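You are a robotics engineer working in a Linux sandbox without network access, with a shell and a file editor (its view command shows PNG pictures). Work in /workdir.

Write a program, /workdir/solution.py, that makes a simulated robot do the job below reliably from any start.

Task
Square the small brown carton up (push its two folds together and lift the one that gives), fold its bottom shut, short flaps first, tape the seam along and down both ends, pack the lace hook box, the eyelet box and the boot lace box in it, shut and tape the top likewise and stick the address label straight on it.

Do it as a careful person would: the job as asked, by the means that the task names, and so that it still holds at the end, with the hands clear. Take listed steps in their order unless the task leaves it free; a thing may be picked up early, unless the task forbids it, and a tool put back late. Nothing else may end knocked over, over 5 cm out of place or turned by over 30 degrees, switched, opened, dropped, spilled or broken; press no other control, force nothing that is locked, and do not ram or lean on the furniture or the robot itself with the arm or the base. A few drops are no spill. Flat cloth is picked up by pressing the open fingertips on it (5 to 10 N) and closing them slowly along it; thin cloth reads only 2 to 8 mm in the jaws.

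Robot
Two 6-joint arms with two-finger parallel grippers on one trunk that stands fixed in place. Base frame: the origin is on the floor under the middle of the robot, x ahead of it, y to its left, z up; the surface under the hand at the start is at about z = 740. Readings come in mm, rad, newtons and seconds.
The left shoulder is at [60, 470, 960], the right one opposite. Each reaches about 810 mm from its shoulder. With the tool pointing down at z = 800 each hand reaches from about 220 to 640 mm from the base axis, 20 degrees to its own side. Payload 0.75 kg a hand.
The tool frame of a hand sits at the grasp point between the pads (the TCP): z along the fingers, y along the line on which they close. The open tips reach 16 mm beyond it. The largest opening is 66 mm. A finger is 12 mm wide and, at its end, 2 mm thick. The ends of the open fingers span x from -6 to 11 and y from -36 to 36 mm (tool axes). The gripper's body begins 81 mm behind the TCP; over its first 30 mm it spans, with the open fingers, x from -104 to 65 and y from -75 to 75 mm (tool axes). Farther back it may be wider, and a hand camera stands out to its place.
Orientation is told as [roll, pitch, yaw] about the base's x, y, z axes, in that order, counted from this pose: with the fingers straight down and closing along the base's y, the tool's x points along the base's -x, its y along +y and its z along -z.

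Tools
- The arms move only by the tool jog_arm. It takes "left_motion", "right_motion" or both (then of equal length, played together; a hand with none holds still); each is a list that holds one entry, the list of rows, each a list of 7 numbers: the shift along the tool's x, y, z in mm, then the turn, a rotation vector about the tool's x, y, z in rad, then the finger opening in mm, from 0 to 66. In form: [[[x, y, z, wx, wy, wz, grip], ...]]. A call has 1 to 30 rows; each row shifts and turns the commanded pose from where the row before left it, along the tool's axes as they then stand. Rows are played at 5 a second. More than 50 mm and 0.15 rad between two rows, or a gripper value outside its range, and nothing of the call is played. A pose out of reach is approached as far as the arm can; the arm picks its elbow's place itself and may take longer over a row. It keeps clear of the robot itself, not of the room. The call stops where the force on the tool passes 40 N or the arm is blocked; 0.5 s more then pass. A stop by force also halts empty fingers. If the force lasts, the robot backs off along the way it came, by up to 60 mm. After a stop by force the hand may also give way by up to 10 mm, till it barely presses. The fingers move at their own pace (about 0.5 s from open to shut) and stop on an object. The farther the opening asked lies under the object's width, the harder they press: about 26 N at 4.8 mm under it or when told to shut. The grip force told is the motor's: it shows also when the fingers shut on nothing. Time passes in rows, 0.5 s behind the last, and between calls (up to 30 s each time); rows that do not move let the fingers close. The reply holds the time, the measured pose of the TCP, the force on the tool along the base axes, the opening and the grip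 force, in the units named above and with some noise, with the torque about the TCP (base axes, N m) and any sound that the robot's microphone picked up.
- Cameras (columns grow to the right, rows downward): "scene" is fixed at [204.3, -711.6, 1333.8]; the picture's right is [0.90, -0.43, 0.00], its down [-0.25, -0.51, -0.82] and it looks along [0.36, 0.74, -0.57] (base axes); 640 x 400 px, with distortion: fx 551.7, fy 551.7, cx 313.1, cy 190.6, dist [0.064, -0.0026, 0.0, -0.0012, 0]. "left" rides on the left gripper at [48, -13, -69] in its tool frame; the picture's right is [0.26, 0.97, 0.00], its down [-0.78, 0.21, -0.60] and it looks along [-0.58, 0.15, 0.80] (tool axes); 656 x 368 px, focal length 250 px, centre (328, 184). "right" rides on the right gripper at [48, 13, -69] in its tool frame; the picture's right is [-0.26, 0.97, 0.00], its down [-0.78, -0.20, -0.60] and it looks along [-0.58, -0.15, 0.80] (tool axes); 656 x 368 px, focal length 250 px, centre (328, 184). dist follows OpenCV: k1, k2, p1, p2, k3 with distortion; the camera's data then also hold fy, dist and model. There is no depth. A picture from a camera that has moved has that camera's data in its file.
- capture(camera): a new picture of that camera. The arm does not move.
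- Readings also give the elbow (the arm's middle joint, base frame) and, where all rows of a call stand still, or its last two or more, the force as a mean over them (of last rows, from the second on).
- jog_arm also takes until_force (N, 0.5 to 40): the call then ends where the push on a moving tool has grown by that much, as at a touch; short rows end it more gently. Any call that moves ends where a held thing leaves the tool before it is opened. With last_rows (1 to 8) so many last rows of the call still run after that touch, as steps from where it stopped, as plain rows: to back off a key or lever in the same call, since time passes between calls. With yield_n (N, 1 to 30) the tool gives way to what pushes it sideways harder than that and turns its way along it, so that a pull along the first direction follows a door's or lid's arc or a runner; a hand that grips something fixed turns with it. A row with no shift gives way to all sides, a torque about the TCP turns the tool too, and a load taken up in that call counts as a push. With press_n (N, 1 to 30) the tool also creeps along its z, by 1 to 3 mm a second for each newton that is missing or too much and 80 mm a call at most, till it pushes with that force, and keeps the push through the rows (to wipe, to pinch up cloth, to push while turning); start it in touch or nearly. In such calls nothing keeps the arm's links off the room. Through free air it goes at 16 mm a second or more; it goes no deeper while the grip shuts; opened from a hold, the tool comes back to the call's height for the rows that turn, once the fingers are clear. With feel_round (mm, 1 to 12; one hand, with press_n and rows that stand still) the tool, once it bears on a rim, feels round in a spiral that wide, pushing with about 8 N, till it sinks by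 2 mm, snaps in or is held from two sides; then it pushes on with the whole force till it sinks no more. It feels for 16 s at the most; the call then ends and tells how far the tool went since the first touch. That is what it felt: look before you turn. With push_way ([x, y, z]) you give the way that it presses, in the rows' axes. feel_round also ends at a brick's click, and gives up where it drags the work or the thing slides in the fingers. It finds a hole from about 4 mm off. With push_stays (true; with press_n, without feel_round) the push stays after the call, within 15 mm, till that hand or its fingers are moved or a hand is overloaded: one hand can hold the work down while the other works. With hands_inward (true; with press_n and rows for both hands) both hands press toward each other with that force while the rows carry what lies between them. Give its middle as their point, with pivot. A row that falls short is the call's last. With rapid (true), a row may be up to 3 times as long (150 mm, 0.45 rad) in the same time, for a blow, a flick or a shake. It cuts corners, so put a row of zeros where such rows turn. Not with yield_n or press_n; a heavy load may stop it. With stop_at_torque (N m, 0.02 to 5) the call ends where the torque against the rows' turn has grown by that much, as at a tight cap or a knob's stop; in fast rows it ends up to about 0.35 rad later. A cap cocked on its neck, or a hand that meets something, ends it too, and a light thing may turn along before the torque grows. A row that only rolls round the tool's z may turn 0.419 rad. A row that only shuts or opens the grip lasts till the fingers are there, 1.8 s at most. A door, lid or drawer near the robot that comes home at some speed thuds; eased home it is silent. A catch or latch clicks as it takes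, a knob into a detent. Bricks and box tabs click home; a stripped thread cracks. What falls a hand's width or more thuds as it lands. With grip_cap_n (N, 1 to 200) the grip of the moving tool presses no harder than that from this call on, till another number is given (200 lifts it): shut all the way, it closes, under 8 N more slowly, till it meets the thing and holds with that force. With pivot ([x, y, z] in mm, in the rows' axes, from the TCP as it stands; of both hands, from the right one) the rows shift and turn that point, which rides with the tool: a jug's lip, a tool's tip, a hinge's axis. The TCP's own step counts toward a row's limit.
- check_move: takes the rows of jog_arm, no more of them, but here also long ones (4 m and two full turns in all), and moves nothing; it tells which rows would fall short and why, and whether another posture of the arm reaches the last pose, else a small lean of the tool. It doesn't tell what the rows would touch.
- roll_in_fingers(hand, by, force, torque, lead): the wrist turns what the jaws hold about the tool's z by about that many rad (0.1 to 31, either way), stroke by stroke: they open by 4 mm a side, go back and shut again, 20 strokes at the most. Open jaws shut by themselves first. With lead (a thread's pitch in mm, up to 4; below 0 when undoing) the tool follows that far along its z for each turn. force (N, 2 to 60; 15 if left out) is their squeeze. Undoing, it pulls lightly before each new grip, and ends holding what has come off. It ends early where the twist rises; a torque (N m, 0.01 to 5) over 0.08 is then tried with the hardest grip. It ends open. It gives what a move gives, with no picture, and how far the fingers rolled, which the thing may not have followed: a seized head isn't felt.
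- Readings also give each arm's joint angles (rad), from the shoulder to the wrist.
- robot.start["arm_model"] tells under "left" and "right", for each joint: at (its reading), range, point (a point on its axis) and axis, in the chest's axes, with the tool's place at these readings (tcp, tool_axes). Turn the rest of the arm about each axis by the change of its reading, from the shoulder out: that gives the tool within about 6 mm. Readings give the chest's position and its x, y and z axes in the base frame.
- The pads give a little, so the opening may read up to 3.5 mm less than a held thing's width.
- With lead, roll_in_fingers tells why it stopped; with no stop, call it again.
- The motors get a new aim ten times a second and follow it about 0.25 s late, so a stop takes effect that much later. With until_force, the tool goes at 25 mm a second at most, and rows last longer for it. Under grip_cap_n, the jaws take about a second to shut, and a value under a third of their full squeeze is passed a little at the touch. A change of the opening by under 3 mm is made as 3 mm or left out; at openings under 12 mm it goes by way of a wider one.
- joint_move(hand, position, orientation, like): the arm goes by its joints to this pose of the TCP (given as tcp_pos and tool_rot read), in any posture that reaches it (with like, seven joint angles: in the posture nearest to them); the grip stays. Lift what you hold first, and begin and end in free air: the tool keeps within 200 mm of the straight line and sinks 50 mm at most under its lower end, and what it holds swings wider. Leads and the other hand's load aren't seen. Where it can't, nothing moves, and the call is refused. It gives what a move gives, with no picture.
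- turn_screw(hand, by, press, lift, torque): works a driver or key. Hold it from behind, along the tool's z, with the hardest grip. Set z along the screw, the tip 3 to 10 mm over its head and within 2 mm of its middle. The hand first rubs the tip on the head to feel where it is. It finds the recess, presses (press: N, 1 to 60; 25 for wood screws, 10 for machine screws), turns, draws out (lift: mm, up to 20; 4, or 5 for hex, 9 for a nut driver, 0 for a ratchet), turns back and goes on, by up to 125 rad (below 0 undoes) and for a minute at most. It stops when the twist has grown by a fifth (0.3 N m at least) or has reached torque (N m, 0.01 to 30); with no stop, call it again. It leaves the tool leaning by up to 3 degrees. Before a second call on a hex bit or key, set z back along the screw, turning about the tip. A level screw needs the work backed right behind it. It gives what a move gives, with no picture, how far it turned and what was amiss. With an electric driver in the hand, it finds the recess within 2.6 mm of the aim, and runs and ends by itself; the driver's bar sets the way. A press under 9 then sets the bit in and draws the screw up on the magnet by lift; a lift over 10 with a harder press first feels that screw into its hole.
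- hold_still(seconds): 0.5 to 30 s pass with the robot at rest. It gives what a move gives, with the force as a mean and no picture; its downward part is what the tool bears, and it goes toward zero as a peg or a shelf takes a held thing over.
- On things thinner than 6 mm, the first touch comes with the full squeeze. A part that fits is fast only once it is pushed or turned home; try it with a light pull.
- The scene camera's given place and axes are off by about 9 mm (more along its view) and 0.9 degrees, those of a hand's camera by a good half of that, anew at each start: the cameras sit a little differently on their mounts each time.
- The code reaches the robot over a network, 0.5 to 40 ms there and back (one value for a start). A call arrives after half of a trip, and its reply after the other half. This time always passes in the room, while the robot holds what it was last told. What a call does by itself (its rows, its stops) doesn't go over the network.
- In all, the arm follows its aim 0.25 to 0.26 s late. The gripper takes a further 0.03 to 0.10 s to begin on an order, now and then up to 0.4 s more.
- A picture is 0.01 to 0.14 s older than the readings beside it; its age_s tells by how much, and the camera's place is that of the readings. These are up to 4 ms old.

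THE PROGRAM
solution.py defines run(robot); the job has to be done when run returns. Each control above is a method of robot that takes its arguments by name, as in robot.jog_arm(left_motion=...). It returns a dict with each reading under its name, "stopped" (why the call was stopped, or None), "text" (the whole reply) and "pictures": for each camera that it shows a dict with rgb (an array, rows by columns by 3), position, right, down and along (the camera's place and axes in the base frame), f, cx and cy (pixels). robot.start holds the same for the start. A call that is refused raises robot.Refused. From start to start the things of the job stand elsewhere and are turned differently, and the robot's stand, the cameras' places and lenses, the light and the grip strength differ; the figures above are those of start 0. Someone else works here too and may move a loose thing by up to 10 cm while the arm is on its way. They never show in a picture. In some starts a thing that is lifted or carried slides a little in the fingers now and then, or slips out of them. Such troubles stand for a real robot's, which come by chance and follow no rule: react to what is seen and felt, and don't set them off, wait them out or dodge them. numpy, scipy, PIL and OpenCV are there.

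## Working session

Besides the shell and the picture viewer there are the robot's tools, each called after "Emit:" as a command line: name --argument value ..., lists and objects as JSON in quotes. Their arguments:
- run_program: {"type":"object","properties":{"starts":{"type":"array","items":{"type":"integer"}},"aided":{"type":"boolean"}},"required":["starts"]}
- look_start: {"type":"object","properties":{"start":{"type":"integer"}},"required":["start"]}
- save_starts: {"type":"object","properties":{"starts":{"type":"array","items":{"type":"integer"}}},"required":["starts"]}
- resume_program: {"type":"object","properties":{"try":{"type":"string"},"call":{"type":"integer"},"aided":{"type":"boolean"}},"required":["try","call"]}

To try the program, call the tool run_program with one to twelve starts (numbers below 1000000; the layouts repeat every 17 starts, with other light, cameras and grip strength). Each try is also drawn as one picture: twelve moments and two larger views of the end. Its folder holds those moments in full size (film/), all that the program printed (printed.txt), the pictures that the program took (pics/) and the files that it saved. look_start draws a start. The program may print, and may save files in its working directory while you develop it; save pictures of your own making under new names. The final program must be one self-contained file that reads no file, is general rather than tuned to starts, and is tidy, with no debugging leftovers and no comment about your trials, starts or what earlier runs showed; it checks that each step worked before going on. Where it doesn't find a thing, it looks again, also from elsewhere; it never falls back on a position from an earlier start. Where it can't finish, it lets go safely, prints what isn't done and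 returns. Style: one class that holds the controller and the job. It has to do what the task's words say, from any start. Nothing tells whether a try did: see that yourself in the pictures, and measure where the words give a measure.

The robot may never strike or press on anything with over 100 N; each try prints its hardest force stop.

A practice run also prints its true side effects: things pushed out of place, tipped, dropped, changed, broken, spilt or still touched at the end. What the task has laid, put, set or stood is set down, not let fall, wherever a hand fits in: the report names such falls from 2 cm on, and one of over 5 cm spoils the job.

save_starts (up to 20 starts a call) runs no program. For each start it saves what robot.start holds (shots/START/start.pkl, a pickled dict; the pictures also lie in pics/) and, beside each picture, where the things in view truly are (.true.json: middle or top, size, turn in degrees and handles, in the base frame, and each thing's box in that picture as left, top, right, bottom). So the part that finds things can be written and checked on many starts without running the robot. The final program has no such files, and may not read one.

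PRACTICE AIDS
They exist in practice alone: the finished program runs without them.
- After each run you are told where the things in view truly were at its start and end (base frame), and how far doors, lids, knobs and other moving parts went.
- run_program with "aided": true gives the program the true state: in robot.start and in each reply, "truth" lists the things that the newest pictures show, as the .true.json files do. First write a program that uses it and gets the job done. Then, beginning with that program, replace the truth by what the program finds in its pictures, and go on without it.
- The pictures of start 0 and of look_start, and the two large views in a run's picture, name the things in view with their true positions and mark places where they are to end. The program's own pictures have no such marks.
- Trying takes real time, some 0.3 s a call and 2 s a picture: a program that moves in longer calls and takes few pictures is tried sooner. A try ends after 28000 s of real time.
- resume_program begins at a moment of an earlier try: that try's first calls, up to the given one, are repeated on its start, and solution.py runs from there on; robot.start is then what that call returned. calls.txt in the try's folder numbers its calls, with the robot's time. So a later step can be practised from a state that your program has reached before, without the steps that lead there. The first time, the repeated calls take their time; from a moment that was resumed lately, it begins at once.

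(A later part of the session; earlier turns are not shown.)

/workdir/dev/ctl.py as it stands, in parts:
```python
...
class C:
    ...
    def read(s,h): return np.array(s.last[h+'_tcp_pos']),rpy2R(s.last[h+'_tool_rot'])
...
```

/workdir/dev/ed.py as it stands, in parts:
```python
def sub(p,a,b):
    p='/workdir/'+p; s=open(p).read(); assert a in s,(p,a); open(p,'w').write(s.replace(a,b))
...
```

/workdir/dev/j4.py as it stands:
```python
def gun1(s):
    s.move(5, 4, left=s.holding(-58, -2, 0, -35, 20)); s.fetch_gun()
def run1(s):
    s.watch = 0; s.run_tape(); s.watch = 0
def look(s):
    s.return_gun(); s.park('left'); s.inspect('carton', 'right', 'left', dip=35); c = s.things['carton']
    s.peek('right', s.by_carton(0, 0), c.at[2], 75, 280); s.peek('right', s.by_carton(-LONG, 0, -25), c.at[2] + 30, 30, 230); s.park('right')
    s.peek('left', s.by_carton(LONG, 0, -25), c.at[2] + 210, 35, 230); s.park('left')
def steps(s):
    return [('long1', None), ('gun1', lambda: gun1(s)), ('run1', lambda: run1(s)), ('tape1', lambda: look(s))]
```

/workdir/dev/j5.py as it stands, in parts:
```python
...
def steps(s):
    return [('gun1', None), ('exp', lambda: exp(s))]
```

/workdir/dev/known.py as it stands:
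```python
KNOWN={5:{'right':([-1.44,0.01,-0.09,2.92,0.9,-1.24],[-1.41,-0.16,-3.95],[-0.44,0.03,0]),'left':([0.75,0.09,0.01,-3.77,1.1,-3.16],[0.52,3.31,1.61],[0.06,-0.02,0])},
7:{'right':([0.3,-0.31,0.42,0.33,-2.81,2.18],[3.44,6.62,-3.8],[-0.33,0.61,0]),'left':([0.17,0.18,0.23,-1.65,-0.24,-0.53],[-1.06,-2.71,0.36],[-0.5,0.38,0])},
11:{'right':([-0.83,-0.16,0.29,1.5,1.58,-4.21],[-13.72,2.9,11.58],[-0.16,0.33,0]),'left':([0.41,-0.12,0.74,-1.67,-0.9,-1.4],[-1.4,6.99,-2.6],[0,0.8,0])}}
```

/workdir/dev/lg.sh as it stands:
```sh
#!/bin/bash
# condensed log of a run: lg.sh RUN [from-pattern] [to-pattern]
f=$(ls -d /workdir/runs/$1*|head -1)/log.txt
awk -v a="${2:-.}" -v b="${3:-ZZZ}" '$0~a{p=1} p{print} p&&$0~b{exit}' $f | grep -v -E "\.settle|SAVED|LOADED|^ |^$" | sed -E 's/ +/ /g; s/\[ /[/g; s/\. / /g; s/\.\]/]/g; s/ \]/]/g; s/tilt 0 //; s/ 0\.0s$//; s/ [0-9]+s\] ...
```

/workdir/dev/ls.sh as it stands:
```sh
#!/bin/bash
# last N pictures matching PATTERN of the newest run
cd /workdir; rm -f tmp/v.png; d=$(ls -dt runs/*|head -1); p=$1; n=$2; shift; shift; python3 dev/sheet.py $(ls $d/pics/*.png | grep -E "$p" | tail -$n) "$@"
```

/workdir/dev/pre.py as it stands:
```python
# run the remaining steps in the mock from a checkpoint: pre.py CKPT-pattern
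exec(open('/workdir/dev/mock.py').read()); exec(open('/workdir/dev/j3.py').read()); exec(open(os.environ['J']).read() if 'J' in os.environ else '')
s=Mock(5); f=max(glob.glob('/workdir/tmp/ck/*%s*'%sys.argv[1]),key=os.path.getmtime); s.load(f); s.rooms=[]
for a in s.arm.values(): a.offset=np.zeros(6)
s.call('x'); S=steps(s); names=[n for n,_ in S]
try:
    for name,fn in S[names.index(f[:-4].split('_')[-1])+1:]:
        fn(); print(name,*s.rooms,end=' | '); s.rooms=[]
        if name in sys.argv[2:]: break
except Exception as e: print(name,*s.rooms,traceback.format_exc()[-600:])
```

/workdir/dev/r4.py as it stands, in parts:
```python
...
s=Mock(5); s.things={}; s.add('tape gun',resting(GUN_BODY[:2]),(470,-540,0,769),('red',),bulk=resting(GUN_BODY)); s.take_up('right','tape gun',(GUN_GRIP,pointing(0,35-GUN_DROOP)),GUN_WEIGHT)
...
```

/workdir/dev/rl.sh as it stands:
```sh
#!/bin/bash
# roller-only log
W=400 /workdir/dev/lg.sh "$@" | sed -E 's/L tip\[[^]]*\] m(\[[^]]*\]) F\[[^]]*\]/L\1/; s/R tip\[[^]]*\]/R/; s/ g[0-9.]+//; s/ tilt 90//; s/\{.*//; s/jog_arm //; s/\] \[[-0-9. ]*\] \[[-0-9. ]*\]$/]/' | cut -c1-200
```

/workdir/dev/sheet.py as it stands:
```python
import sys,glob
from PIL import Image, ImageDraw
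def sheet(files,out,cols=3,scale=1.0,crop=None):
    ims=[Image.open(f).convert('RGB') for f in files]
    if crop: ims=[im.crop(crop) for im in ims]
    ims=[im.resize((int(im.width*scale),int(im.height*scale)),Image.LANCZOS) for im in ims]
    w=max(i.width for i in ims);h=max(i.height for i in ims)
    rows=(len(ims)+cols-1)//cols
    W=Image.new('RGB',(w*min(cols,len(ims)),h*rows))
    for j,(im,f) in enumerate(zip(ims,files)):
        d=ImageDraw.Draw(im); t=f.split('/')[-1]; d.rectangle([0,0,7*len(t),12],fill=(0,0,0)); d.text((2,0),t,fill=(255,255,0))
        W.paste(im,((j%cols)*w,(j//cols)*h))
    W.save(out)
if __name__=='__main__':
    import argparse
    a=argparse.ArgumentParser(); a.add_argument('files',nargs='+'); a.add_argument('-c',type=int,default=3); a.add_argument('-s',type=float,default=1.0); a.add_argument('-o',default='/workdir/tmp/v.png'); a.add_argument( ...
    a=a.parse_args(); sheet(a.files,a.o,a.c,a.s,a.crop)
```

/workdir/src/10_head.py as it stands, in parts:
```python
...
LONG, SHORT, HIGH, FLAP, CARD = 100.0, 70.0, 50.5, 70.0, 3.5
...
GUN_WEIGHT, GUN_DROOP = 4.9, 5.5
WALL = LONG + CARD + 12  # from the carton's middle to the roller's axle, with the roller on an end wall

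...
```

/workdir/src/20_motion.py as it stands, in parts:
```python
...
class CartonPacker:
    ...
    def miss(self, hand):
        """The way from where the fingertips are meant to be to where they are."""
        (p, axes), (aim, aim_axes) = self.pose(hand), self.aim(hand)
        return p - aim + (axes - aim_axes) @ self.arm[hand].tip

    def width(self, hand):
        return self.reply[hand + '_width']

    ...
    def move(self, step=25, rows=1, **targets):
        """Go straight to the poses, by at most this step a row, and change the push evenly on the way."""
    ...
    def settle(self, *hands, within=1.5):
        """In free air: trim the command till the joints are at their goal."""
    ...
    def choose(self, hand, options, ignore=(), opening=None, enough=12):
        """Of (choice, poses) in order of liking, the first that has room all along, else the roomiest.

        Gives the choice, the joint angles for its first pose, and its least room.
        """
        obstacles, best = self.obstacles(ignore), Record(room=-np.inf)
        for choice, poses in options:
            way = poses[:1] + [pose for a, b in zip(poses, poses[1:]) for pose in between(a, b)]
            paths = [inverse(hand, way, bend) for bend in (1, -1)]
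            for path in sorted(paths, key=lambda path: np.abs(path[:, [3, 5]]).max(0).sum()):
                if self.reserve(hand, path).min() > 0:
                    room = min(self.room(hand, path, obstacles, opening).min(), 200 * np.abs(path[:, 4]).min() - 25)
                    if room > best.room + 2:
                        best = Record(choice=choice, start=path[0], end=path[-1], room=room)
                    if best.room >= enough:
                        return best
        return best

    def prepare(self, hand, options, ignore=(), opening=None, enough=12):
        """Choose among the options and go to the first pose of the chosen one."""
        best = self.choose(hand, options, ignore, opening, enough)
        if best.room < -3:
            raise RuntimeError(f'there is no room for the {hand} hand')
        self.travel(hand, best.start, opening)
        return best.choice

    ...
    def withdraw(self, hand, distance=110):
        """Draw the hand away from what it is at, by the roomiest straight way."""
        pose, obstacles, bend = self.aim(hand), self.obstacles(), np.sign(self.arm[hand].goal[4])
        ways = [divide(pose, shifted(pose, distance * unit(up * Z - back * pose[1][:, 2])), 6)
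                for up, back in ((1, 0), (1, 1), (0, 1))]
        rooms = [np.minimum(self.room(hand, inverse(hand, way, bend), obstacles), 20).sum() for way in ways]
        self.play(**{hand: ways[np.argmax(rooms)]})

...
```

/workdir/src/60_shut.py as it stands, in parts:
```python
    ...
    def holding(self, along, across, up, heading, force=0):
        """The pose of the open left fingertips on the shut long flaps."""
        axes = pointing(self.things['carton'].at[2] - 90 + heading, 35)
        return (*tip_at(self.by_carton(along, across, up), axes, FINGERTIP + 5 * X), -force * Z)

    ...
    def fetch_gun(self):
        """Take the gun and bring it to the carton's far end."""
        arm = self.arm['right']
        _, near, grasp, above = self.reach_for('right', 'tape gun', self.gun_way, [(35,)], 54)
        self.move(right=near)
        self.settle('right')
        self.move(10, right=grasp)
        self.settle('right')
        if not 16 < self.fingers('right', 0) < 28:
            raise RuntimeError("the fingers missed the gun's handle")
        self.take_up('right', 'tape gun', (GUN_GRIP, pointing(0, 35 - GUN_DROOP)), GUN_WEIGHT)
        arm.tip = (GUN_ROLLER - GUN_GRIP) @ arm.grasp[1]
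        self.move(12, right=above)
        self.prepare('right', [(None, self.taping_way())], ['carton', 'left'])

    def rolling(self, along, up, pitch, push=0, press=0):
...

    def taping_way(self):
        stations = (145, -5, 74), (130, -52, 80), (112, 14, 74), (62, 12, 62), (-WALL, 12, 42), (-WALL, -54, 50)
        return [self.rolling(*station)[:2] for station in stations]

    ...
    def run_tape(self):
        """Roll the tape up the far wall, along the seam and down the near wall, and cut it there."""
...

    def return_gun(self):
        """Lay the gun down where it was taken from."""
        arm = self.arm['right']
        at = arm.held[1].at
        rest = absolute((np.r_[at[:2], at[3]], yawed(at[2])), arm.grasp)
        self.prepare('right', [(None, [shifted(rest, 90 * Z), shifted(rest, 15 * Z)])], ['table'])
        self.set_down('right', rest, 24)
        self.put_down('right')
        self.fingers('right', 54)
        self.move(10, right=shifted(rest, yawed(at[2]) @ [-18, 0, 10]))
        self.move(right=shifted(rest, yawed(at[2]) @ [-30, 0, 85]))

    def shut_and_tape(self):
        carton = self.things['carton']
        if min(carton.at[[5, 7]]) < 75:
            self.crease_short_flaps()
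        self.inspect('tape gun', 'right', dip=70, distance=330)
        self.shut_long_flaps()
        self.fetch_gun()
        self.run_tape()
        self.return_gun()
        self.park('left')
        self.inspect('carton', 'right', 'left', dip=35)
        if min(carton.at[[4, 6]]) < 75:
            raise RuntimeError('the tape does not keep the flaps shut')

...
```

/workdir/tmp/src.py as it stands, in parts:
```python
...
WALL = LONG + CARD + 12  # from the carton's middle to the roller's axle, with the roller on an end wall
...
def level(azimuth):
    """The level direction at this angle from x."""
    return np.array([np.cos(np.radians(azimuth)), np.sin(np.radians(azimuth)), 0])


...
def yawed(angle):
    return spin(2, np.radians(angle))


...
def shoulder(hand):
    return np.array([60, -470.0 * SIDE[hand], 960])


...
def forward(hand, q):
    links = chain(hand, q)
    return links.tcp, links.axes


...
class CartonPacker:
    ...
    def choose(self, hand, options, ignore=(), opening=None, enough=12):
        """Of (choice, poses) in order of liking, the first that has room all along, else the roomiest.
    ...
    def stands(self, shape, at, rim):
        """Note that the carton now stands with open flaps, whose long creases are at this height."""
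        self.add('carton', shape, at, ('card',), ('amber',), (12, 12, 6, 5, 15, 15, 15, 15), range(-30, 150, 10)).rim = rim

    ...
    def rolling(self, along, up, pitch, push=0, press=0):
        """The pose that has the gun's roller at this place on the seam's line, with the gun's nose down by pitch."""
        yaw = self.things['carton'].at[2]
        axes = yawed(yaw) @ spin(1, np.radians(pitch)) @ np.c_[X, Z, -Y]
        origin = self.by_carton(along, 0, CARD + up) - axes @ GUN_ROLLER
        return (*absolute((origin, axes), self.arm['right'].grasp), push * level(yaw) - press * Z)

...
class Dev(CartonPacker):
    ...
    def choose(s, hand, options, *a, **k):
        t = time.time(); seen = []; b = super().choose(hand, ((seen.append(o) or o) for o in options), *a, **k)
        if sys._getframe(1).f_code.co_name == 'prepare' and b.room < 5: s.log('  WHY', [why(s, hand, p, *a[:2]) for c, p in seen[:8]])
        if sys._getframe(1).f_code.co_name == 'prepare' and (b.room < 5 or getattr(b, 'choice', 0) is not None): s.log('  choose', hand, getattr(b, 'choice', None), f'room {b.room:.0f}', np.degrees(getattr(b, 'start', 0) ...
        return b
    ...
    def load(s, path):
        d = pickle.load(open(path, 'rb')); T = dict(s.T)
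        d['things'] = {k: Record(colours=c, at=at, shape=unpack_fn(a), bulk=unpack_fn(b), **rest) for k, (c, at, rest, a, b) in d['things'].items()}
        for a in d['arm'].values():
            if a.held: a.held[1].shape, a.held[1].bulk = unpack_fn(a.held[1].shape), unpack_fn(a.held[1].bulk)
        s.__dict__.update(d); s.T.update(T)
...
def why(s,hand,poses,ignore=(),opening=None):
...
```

Emit:
resume_program --try "079_start5" --call 302 --aided true

```text
start 5: the program ran to its end; ended at 656 s after 23 calls; force stops 0; side effects: findings back bottom is still touched; findings front bottom is still touched; tape gun is still touched; picture: runs/080_start5/film.png
truly, at the start (base frame, mm): small brown carton middle [405.0, -157.0, 742.0], turned -93.0 degrees; lace hook box middle [316.0, 203.0, 766.0], turned -86.0 degrees; small brown carton inside top [361.0, -155.0, 813.0], turned -93.0 degrees; eyelet box middle [321.0, 117.0, 765.0], turned -86.0 degrees; boot lace box middle [327.0, 33.0, 764.0], turned -86.0 degrees; address label middle [461.0, 171.0, 815.0], turned -101.0 degrees; small brown carton back wall middle [398.0, -297.0, 751.0], turned to 178.0 degrees (shut 90.0, open 0.0); small brown carton left wall middle [407.0, -127.0, 748.0], turned to 2.0 degrees (shut 90.0, open 0.0); small brown carton left bottom flap middle [325.0, -122.0, 748.0], turned to 0.0 degrees (shut 90.0, open 0.0); small brown carton front bottom flap middle [319.0, -152.0, 742.0], turned to 0.0 degrees (shut 90.0, open 0.0); small brown carton back bottom flap middle [312.0, -292.0, 751.0], turned to 0.0 degrees (shut 90.0, open 0.0); small brown carton right wall middle [396.0, -327.0, 744.0], turned to 2.0 degrees (shut 90.0, open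 0.0); small brown carton right bottom flap middle [314.0, -322.0, 744.0], turned to -0.0 degrees (shut 90.0, open 0.0); small brown carton left top flap middle [489.0, -131.0, 748.0], turned to 0.0 degrees (shut 90.0, open 0.0); small brown carton front top flap middle [492.0, -162.0, 742.0], turned to 0.0 degrees (shut 90.0, open 0.0); small brown carton back top flap middle [484.0, -301.0, 751.0], turned to 0.0 degrees (shut 90.0, open 0.0)
truly, at the end (base frame, mm): small brown carton middle [333.0, -124.0, 862.0], turned -147.0 degrees; lace hook box middle [316.0, 203.0, 766.0], turned -86.0 degrees; small brown carton inside top [371.0, -184.0, 907.0], turned -147.0 degrees; eyelet box middle [321.0, 117.0, 765.0], turned -86.0 degrees; boot lace box middle [327.0, 33.0, 764.0], turned -86.0 degrees; address label middle [461.0, 171.0, 815.0], turned -101.0 degrees; small brown carton right bottom flap middle [314.0, -223.0, 907.0], turned to 92.1 degrees (shut 90.0, open 0.0); small brown carton front bottom flap middle [352.0, -154.0, 913.0], turned to 90.4 degrees (shut 90.0, open 0.0); small brown carton back bottom flap middle [386.0, -218.0, 913.0], turned to 90.4 degrees (shut 90.0, open 0.0); small brown carton right wall middle [284.0, -241.0, 861.0], turned to 87.5 degrees (shut 90.0, open 0.0); red tape gun middle [482.0, -116.0, 1056.0], turned 35.0 degrees; small brown carton back wall middle [406.0, -247.0, 862.0], turned to 92.5 degrees (shut 90.0, open 0.0); small brown carton left bottom flap middle [424.0, -148.0, 908.0], turned to 92.4 degrees (shut 90.0, open 0.0); small brown carton right top flap middle [285.0, -241.0, 779.0], turned to -0.0 degrees (shut 90.0, open 0.0); small brown carton left wall middle [455.0, -130.0, 863.0], turned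 to 87.5 degrees (shut 90.0, open 0.0); small brown carton back top flap middle [407.0, -247.0, 776.0], turned to 0.6 degrees (shut 90.0, open 0.0)
truly, parts that move: small brown carton back wall turns from 90 (shut) to 0 (open) degrees: 178 at the start, 92.5 to 178 on the way, 92.5 at the end; small brown carton left wall turns from 90 (shut) to 0 (open) degrees: 2 at the start, 2 to 87.5 on the way, 87.5 at the end; small brown carton left bottom flap turns from 90 (shut) to 0 (open) degrees: 0 at the start, 0 to 92.4 on the way, 92.4 at the end; small brown carton front bottom flap turns from 90 (shut) to 0 (open) degrees: 0 at the start, 0 to 90.4 on the way, 90.4 at the end; small brown carton back bottom flap turns from 90 (shut) to 0 (open) degrees: 0 at the start, 0 to 90.4 on the way, 90.4 at the end; small brown carton right wall turns from 90 (shut) to 0 (open) degrees: 2 at the start, 2 to 87.5 on the way, 87.5 at the end; small brown carton right bottom flap turns from 90 (shut) to 0 (open) degrees: -0 at the start, -0 to 92.1 on the way, 92.1 at the end; small brown carton left top flap turns from 90 (shut) to 0 (open) degrees: 0 at the start, 0 to 0 on the way, 0 at the end
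```

```bash
cd /workdir; dev/rl.sh 080 | cut -c1-170
```

```text
[302] ===== exp
[303] .exp:1765 L[0.1 3.2 2.1] R m[0.6 0.8 1.8] F[2 1 1] w21.7 ROLLER[128.6 2.4 -53.2] turned[-2 0.5 0.3] axle[2.8 0.1] 
[307] .exp:1767 L[0.1 3.2 2.1] R m[5.7 -0.1 -1.6] F[19 13 1] w21.7 ROLLER[123.6 -1.1 -56.1] turned[-0.8 0.4 0.2] axle[1.6 -0.1] 
[308] d -3 stretch 50.0
[309] .exp:1767 L[0.1 3.2 2.1] R m[4.4 -1.9 -2.2] F[-5 -3 -9] w21.7 ROLLER[118.8 -1.9 -56.9] turned[-1.7 0.6 0.4] axle[2.5 0.1] 
[310] d 0 stretch 50.0
[311] .exp:1767 L[0.1 3.2 2.1] R m[5.5 -1.7 0.5] F[-10 -5 -8] w21.7 ROLLER[114.9 -2 -54.5] turned[-1.5 0.6 -0.3] axle[2.1 0] 
[312] d 3 stretch 49.0
[313] .exp:1767 L[0.1 3.2 2.1] R m[7.1 -0.5 1.5] F[-16 -10 -14] w21.7 ROLLER[116.9 -2.2 -53.8] turned[-1.6 0.6 0.6] axle[2.5 0.1] 
[314] d 6 stretch 49.0
[315] .exp:1767 L[0.1 3.2 2.1] R m[9 0 1.8] F[-16 -10 -14] w21.7 ROLLER[116.3 -3 -52.7] turned[-2 0.6 0.7] axle[3.5 0.2] 
[316] d 9 stretch 47.0
[317] .exp:1767 L[0.1 3.2 2.1] R m[11.3 0.7 2.1] F[-17 -9 -14] w21.7 ROLLER[114.3 -2.8 -52.5] turned[-0.5 0.6 0.4] axle[2.1 0] 
[318] d 12 stretch 47.0
[319] .exp:1767 L[0.1 3.2 2.1] R m[12.4 1.4 2.1] F[-11 -6 -10] w21.7 ROLLER[115.5 -2 -52.7] turned[0.5 0.5 1.2] axle[1.2 -0.1] 
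[320] d 15 stretch 47.0
[321] !! [heard: rip]
[321] .exp:1767 L[0.1 3.2 2.1] R m[12.8 1 2.5] F[-13 -7 -12] w21.9 ROLLER[114.9 -2.9 -52.7] turned[0.6 0.6 1.8] axle[1.2 -0.1] 
[322] d 18 stretch 45.0
[323] !! [heard: rip]
[323] .exp:1769 L[0.1 3.1 2.2] R m[11.2 1.4 0.3] F[3 3 -12] w21.9 ROLLER[116.1 -3.1 -35.1] turned[0 0.5 2.2] axle[1.7 -0.2] TRUE [369.5 -184.8 862] -147.0 W 87.5 
[324] !! [heard: rip]
[324] .exp:1769 L[0.1 3.2 2.3] R m[10.9 0.4 2.4] F[17 11 -1] w21.9 ROLLER[115.3 -2.2 -9.8] turned[0.8 0.5 2.1] axle[0.5 -0.3] TRUE [369.5 -185.8 862] -147.0 W 87.5 
[325] END real 41
```

```bash
cd /workdir; cat > dev/r5.py <<'EOF'
__name__='x'; exec(open('/workdir/dev/r4.py').read())
for rim,shape,sp in ((911,upturned_carton,(366,-183,34)),(911,upturned_carton,(366,-183,38)),(843.5,upright_carton,(362,-185,54))):
  for d in (-35,-20,0,12):
    c=np.r_[sp[:2]]+d*level(sp[2])[:2]; s.stands(shape,(*c,sp[2],90,90,90,90,90),rim); out=[]
    for near in (32,37,42,47):
        way=[s.rolling(*a)[:2] for a in ((62,12,62),(-20,12,55),(-85,12,near+4),(-WALL-3,10,near),(-WALL-3,-54,near),(-WALL,-55,52),(-WALL-20,-55,52),(-WALL-20,35,48))]
        out.append('%d: %.0f %s'%(near,s.choose('right',[(None,way)],('carton','left')).room,why(s,'right',way,('carton','left'))))
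    st=[round(np.linalg.norm(p-200*R[:,2]-shoulder('right'))) for p,R in [s.rolling(*a)[:2] for a in ((WALL+12,-56,79),(WALL-18,-56,83.6),(WALL-18,-12,80.6),(WALL-12,12,75))]]
    print(rim,sp[2],d,out,st)
EOF
python3 dev/r5.py
```

```text
911 34 -35 ['32: -inf joint4@12/26', '37: -inf joint4@12/24', '42: -inf joint4@11/22', '47: 19 joint4@20/21'] [546, 548, 555, 542]
911 34 -20 ['32: -inf joint4@13/26', '37: -inf joint4@12/24', '42: 8 self/s20@14/22', '47: 32 self/s20@14/21'] [559, 561, 567, 554]
911 34 0 ['32: -inf joint4@13/26', '37: -4 self/s20@15/24', '42: 20 self/s20@14/22', '47: 44 self/s20@14/21'] [576, 578, 584, 569]
911 34 12 ['32: -inf joint4@13/26', '37: 5 self/s20@15/24', '42: 28 self/s20@14/22', '47: 52 self/s20@14/21'] [587, 589, 594, 579]
911 38 -35 ['32: -inf joint4@13/26', '37: -inf joint4@12/24', '42: -inf joint4@11/22', '47: 12 joint4@20/21'] [551, 553, 560, 547]
911 38 -20 ['32: -inf joint4@13/26', '37: -inf joint4@12/24', '42: 6 self/s20@14/22', '47: 31 self/s20@14/21'] [564, 566, 572, 559]
911 38 0 ['32: -inf self/s20@16/26', '37: -6 self/s20@15/24', '42: 18 self/s20@14/22', '47: 43 self/s20@14/21'] [581, 583, 589, 575]
911 38 12 ['32: -20 self/s20@16/26', '37: 3 self/s20@15/24', '42: 27 self/s20@14/22', '47: 52 self/s20@14/21'] [592, 594, 599, 584]
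843.5 54 -35 ['32: -9 self/s26@16/26', '37: 1 self/s26@15/24', '42: 18 self/s26@14/22', '47: 32 table#0/s142@15/21'] [536, 538, 540, 525]
843.5 54 -20 ['32: -7 self/s26@16/26', '37: 6 self/s26@15/24', '42: 24 self/s26@14/22', '47: 32 table#0/s142@15/21'] [549, 551, 552, 537]
843.5 54 0 ['32: 0 self/s26@16/26', '37: 16 self/s26@15/24', '42: 32 table#0/s142@15/22', '47: 32 table#0/s142@16/21'] [566, 568, 569, 552]
843.5 54 12 ['32: 7 self/s26@16/26', '37: 23 self/s26@15/24', '42: 32 table#0/s142@15/22', '47: 32 table#0/s142@15/21'] [577, 579, 579, 562]
```

```bash
cd /workdir; python3 - <<'EOF'
exec(open('/workdir/dev/ed.py').read())
sub('src/60_shut.py','''        """Take the gun and bring it to the carton's far end."""
''','')
sub('src/60_shut.py',"""        self.prepare('right', [(None, self.taping_way())], ['carton', 'left'])
""","")
cut('src/60_shut.py',"    def taping_way(self):","    def return_gun(self):",'''    def far_way(self, pitch):
        """The gun's way from behind the carton up its far wall and onto the top."""
        stations = (WALL + 30, 10, 72), (WALL + 12, -56, pitch), (WALL - 18, -12, pitch + 2), (WALL - 12, 12, 75)
        return [self.rolling(*station)[:2] for station in stations]

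    def near_way(self, pitch):
        """The gun's way along the top, down the near wall and away."""
        stations = ((62, 12, 62), (-85, 12, pitch + 4), (-WALL - 3, 10, pitch), (-WALL - 3, -54, pitch), (-WALL, -55, 52),
                    (-WALL - 20, -55, 52), (-WALL - 20, 40, 52))
        return [self.rolling(*station)[:2] for station in stations]

    def roll(self, *stations, step=6):
        for station in stations:
            self.move(step, 3, right=self.rolling(*station))

    def start_tape(self):
        """Press the roller on the far wall till the tape is heard to take, and roll it up and onto the top."""
        carton, along = self.things['carton'], level(self.things['carton'].at[2])
        ways = (((far, near), self.far_way(far) + self.near_way(near)) for near in NEAR_PITCHES for far in FAR_PITCHES)
        pitch, _ = self.prepare('right', ways, ['carton', 'left'])
        self.move(12, right=self.rolling(WALL + 12, -56, pitch))
        self.settle('right')
        self.heard, width = '', self.width('right')
        for depth in range(0, 43, 3):
            self.move(3, 2, right=self.rolling(WALL - depth, -56, pitch + 1 + depth / 5))
            if 'rip' in self.heard:
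                break
        else:
            raise RuntimeError('the tape did not stick')
        self.roll((WALL - depth, -12, pitch + depth / 5 - 2))
        # The load twists the gun in the fingers, which pries them open a little.
        twist = 3.7 + 18 * max(0, self.width('right') - width)
        carton.at[:2] += (self.miss('right') @ along + twist - depth) * along[:2]
        for up in range(4, 36, 4):
            self.roll((WALL - 14, up, 76), step=4)
            if up >= 8 and self.miss('right') @ along < 5:
                break
        self.roll((90, max(up, 12), 70), (84, 12, 67, 0, 6), (62, 12, 62, 0, 13), step=4)
        if self.miss('right')[2] < -13:
            raise RuntimeError('the roller did not get onto the top')

    def finish_tape(self):
        """With the left hand moved aside, roll the tape along the seam and down the near wall, and cut it there."""
        for station in ((-64, 0, 14, -35), (-68, 68, 19, -35), (-40, 70, 25, 0), (0, 55, 20, 0)):
            self.move(12, left=self.holding(*station))
        self.move(6, left=self.holding(0, 55, 0, 0, 18))
        ways = ((pitch, self.near_way(pitch)) for pitch in NEAR_PITCHES)
        pitch = self.choose('right', ways, ['carton', 'left'], enough=6).choice
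        self.roll((-20, 12, 55, 0, 13), (-85, 12, pitch + 4, 0, 13), step=8)
        self.roll((-LONG, 10, pitch + 2, 0, 3), (-WALL - 1, 7, pitch), (-WALL - 3, -8, pitch), step=4)
        self.roll((-WALL, -14, pitch, 9), (-WALL, -52, pitch, 9))
        for tipped in (51, 58, 66):
            if 'snap' not in self.heard:
                self.roll((-WALL, -55, tipped, 8), step=5)
        cut = 'snap' in self.heard
        self.roll((-WALL - 20, -55, 52), (-WALL - 20, 40, 52), step=12)
        self.move(6, left=self.holding(0, 55, 12, 0))
        self.withdraw('left')
        if not cut:
            raise RuntimeError('the tape was not cut')

''')
sub('src/60_shut.py',"        self.run_tape()\n","        self.start_tape()\n        self.finish_tape()\n")
sub('src/10_head.py',"WALL = LONG","FAR_PITCHES, NEAR_PITCHES = (84, 82, 80, 78), (42, 45, 47)\nWALL = LONG")
sub('src/20_motion.py',"Record(room=-np.inf)","Record(room=-np.inf, choice=None)")
sub('dev/j4.py',"s.run_tape()","s.start_tape(); s.finish_tape()")
sub('dev/j4.py',"('long1', None), ('gun1', lambda: gun1(s))","('gun1', None)")
EOF
dev/b.sh dev/j3.py dev/j4.py;J=/workdir/dev/j4.py python3 dev/pre.py gun1
```

```text
run1 | tape1 | 
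```

Emit:
resume_program --try "079_start5" --call 302 --aided true

```text
start 5: the program ran to its end; ended at 660 s after 20 calls; force stops 0; side effects: findings back bottom is still touched; findings front bottom is still touched; tape gun is still touched; picture: runs/081_start5/film.png
truly, at the start (base frame, mm): small brown carton middle [405.0, -157.0, 742.0], turned -93.0 degrees; lace hook box middle [316.0, 203.0, 766.0], turned -86.0 degrees; small brown carton inside top [361.0, -155.0, 813.0], turned -93.0 degrees; eyelet box middle [321.0, 117.0, 765.0], turned -86.0 degrees; boot lace box middle [327.0, 33.0, 764.0], turned -86.0 degrees; address label middle [461.0, 171.0, 815.0], turned -101.0 degrees; small brown carton back wall middle [398.0, -297.0, 751.0], turned to 178.0 degrees (shut 90.0, open 0.0); small brown carton left wall middle [407.0, -127.0, 748.0], turned to 2.0 degrees (shut 90.0, open 0.0); small brown carton left bottom flap middle [325.0, -122.0, 748.0], turned to 0.0 degrees (shut 90.0, open 0.0); small brown carton front bottom flap middle [319.0, -152.0, 742.0], turned to 0.0 degrees (shut 90.0, open 0.0); small brown carton back bottom flap middle [312.0, -292.0, 751.0], turned to 0.0 degrees (shut 90.0, open 0.0); small brown carton right wall middle [396.0, -327.0, 744.0], turned to 2.0 degrees (shut 90.0, open 0.0); small brown carton right bottom flap middle [314.0, -322.0, 744.0], turned to -0.0 degrees (shut 90.0, open 0.0); small brown carton left top flap middle [489.0, -131.0, 748.0], turned to 0.0 degrees (shut 90.0, open 0.0); small brown carton front top flap middle [492.0, -162.0, 742.0], turned to 0.0 degrees (shut 90.0, open 0.0); small brown carton back top flap middle [484.0, -301.0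, 751.0], turned to 0.0 degrees (shut 90.0, open 0.0)
truly, at the end (base frame, mm): small brown carton middle [319.0, -128.0, 861.0], turned -144.0 degrees; lace hook box middle [316.0, 203.0, 766.0], turned -86.0 degrees; small brown carton inside top [360.0, -186.0, 906.0], turned -144.0 degrees; eyelet box middle [321.0, 117.0, 765.0], turned -86.0 degrees; boot lace box middle [327.0, 33.0, 764.0], turned -86.0 degrees; small brown carton right bottom flap middle [305.0, -227.0, 907.0], turned to 92.1 degrees (shut 90.0, open 0.0); small brown carton front bottom flap middle [339.0, -157.0, 912.0], turned to 90.4 degrees (shut 90.0, open 0.0); small brown carton back bottom flap middle [377.0, -219.0, 912.0], turned to 90.3 degrees (shut 90.0, open 0.0); small brown carton right wall middle [275.0, -247.0, 861.0], turned to 87.4 degrees (shut 90.0, open 0.0); red tape gun middle [481.0, -111.0, 1006.0], turned 40.0 degrees; small brown carton left bottom flap middle [411.0, -148.0, 907.0], turned to 92.4 degrees (shut 90.0, open 0.0); small brown carton back wall middle [398.0, -248.0, 861.0], turned to 92.6 degrees (shut 90.0, open 0.0); small brown carton left wall middle [441.0, -128.0, 862.0], turned to 87.4 degrees (shut 90.0, open 0.0); small brown carton right top flap middle [275.0, -247.0, 779.0], turned to -0.0 degrees (shut 90.0, open 0.0); small brown carton back top flap middle [397.0, -247.0, 775.0], turned to 0.5 degrees (shut 90.0, open 0.0); goods board middle [321.0, 119.0, 744.0], turned -86.0 degrees
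truly, parts that move: small brown carton back wall turns from 90 (shut) to 0 (open) degrees: 178 at the start, 92.5 to 178 on the way, 92.6 at the end; small brown carton left wall turns from 90 (shut) to 0 (open) degrees: 2 at the start, 2 to 87.4 on the way, 87.4 at the end; small brown carton left bottom flap turns from 90 (shut) to 0 (open) degrees: 0 at the start, 0 to 92.4 on the way, 92.4 at the end; small brown carton front bottom flap turns from 90 (shut) to 0 (open) degrees: 0 at the start, 0 to 90.4 on the way, 90.4 at the end; small brown carton back bottom flap turns from 90 (shut) to 0 (open) degrees: 0 at the start, 0 to 90.4 on the way, 90.3 at the end; small brown carton right wall turns from 90 (shut) to 0 (open) degrees: 2 at the start, 2 to 87.5 on the way, 87.4 at the end; small brown carton right bottom flap turns from 90 (shut) to 0 (open) degrees: -0 at the start, -0 to 92.1 on the way, 92.1 at the end; small brown carton left top flap turns from 90 (shut) to 0 (open) degrees: 0 at the start, 0 to 0 on the way, 0 at the end
EXC ion.py", line 1375, in start_tape
    raise RuntimeError('the tape did not stick')
RuntimeError: the tape did not stick
```

```bash
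cd /workdir; dev/rl.sh 081 "run1" "set_down" | cut -c1-170 | sed 's/\.[a-z]*_tape//' | tail -34; grep -E "SAVED|EXC|Error|measure" runs/081*/log.txt | cut -c1-200; dev/ls.sh . 6 -c 3 -s 0.8
```

```text
[302] ===== run1
[302] choose right (80, 42) room 19 [31 28 42 30 93 89]
[304] :1367 L[0.1 3.2 2.1] R m[-2.2 -1.3 -1.4] F[-18 -12 -14] w21.7 ROLLER[124.2 2.2 -56.5] turned[-0.9 0.5 0] axle[2.1 -0.3] 
[308] :1371 L[0.1 3.2 2.1] R m[0.7 0.3 -4.1] F[24 15 4] w21.7 ROLLER[116.2 3.6 -59.2] turned[0.7 0.6 -0] axle[0.4 -0.8] 
[309] :1371 L[0.2 3.2 2.1] R m[3.2 0.5 0.4] F[-10 -5 -10] w21.7 ROLLER[115.3 0.3 -54.3] turned[-1.7 0.5 0] axle[3.1 -0.1] 
[310] :1371 L[0.1 3.2 2.1] R m[5.5 0.9 0.5] F[-17 -10 -13] w21.7 ROLLER[116.8 -0.5 -54.5] turned[-0.8 0.5 0.7] axle[2.1 -0.1] 
[311] :1371 L[0.1 3.2 2.1] R m[6.7 1.1 -0.3] F[-17 -9 -14] w21.7 ROLLER[114.8 -0.9 -55.3] turned[-1.7 0.5 0.7] axle[3.2 0] 
[312] :1371 L[0.1 3.2 2.1] R m[7.5 1.1 0.3] F[-17 -10 -14] w21.8 ROLLER[115.4 0 -55.4] turned[-0.3 0.5 1.5] axle[2.1 -0.1] 
[313] :1371 L[0 3.1 2.2] R m[8.3 1.6 1] F[-16 -10 -14] w21.9 ROLLER[116.2 -1.4 -55.5] turned[-0.4 0.5 2.1] axle[2.1 -0.1] TRUE [369.5 -184.8 862] -147.0 W 87.5
[314] :1371 L[0 3.1 2.2] R m[9.1 2.1 1] F[-6 -3 -8] w22.0 ROLLER[117.1 -2.1 -54.7] turned[-1.6 0.5 2.9] axle[3.5 -0.1] TRUE [369.5 -184.8 861] -147.0 W 87.5 
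[315] :1371 L[0 3.1 2.2] R m[9.9 2.6 1] F[-12 -8 -11] w22.1 ROLLER[114.8 -1.3 -54.5] turned[-0.4 0.5 2.9] axle[2.1 -0.3] 
[316] :1371 L[0 3.1 2.2] R m[8.2 0.9 1.2] F[-15 -9 -14] w22.4 ROLLER[116.9 1.1 -55.8] turned[1.8 0.8 4.8] axle[-0.1 -0.8] TRUE [369.5 -184.8 862] -147.0 W 87.5
[317] :1371 L[0 3.1 2.2] R m[9.6 2.2 1.2] F[-16 -9 -14] w22.5 ROLLER[116.6 1.7 -54.9] turned[2.1 0.7 5.3] axle[-0.1 -0.8] TRUE [369.5 -184.8 861] -147.0 W 87.5
[318] :1371 L[0 3.2 2.2] R m[10.3 3 1.6] F[7 5 -1] w22.6 ROLLER[115.4 1.2 -55.7] turned[1.3 0.7 5.3] axle[0.9 -0.8] TRUE [369.5 -184.8 862] -147.0 W 87.5 
[319] :1371 L[0 3.2 2.4] R m[9.3 2.9 1] F[-16 -10 -14] w22.6 ROLLER[115.2 -6.4 -56.4] turned[0.1 0.6 5.4] axle[-0.1 -0.6] TRUE [364.6 -184.5 862] -145.0 W 87.5
[320] :1371 L[0.1 3 2.6] R m[11.6 4.7 1.9] F[-15 -10 -15] w22.6 ROLLER[116.4 -5.5 -56.6] turned[1.2 0.6 5.8] axle[-1.1 -0.8] 
[321] :1371 L[0.1 3.2 2.3] R m[7.9 2.7 1.3] F[-16 -10 -15] w22.6 ROLLER[115.4 -4.7 -55.8] turned[1.8 0.7 5.4] axle[-2.1 -0.9] TRUE [358.6 -188.5 861] -145.0 W 
[322] :1371 L[0 3.1 2.2] R m[9.4 4.9 1.3] F[-15 -7 -13] w22.6 ROLLER[114.3 -7.8 -55.7] turned[-0.7 0.6 5.4] axle[-0.4 -0.7] TRUE [358.7 -187.8 861] -144.0 W 87
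[322] EXC Traceback (most recent call last):
RuntimeError: the tape did not stick
[322] END real 36
[322 660s] EXC Traceback (most recent call last):
    raise RuntimeError('the tape did not stick')
RuntimeError: the tape did not stickls: cannot access 'runs/081_start5/pics/*.png': No such file or directory
usage: sheet.py [-h] [-c C] [-s S] [-o O] [--crop CROP CROP CROP CROP]
                files [files ...]
sheet.py: error: the following arguments are required: files
```

View /workdir/tmp/v.png

```text
The path /workdir/tmp/v.png does not exist. Please provide a valid path.
```

```bash
cd /workdir; cat > dev/g5.py <<'EOF'
exec(open('/workdir/dev/off.py').read()); exec(open('/workdir/dev/known.py').read())
for r,c,yaw,ns in (('074',(378.7,-197.7),33,range(299,310)),('075',(369.4,-184.8),33,[306]),('080',(369.5,-184.8),33,[321])):
  for t in pickle.load(open(glob.glob('/workdir/runs/%s*/trace.pkl'%r)[0],'rb')):
    if t['h']=='right' and t['n'] in ns:
        p,R=forward('right',t['q']+np.radians(KNOWN[5]['right'][0])); print(r,t['n'],(p+R@[-107.5,-34.5,182]-np.r_[c,914.5])@yawed(yaw))
EOF
python3 dev/g5.py; grep -E "shut_long_flaps|measure" runs/074*/log.txt | cut -c1-330 | tail -5
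```

```text
074 299 [133.3  18.5 -44.6]
074 300 [133.3  17.2 -45.6]
074 301 [133.8  15.8 -47.7]
074 302 [133.2  16.3 -51.6]
074 303 [ 95.9  17.4 -52.6]
074 305 [93.1 19.6 -3.4]
074 306 [109.1  18.1  16.5]
074 307 [91.7 17.8 14.5]
074 308 [85.5 16.2 10.2]
074 309 [54.6 15.5  4.1]
075 306 [134.    8.1 -44.9]
080 321 [107.7  -6.5 -51.8]
[281 598s]    .shut_long_flaps:1286  L tip[306.8 -149.9 966.3] m[-0.8 -0.9 4.5] F[ 6 -18 -1] R tip[386.3 -199.3 915 ] m[1.5 -0.1 5.2] F[2 -1 15] w50.6 g0.8 TRUE [ 369.5 -184.8  861. ] -147.0 tilt 90 W 87.5 {'leftB': 92, 'frontB': 15, 'backB': 90, 'rightB': 92}
[282 602s]    .shut_long_flaps:1286  L tip[329.2 -185.3 930.7] m[-0.1 -3 18.4] F[-0 -4 10] R tip[386.8 -199.8 914.9] m[2 -0.6 5.2] F[2 -4 15] w50.7 g1.3 TRUE [ 370.5 -185.8  861. ] -147.0 tilt 90 W 87.5 {'leftB': 92, 'frontB': 75, 'backB': 90, 'rightB': 92}
[283 604s]    .shut_long_flaps:1287  L tip[313.8 -204.3 917.2] m[-0.8 0.3 2.1] F[-8 14 9] TRUE [ 369.5 -184.8  861. ] -147.0 tilt 90 W 87.5 {'leftB': 92, 'frontB': 90, 'backB': 90, 'rightB': 92}
[284 605s]    .shut_long_flaps:1288  L tip[318.4 -217.7 916.2] m[-1.5 2.5 1.1] F[-12 22 12] w49.4 g0.0 TRUE [ 376.5 -195.8  861. ] -147.0 tilt 90 W 87.5 {'leftB': 92, 'frontB': 90, 'backB': 90, 'rightB': 93, 'backT': 11}
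[289 613s]   measure tape gun [2] from [ 472.2 -544.3   -8.7  769. ] to [ 470.8 -542.5   -8.5  769. ] sup 0.46 sh 0.92 TRUE [472.0, -548.0, 769.0] -10.0 tilt 0
```

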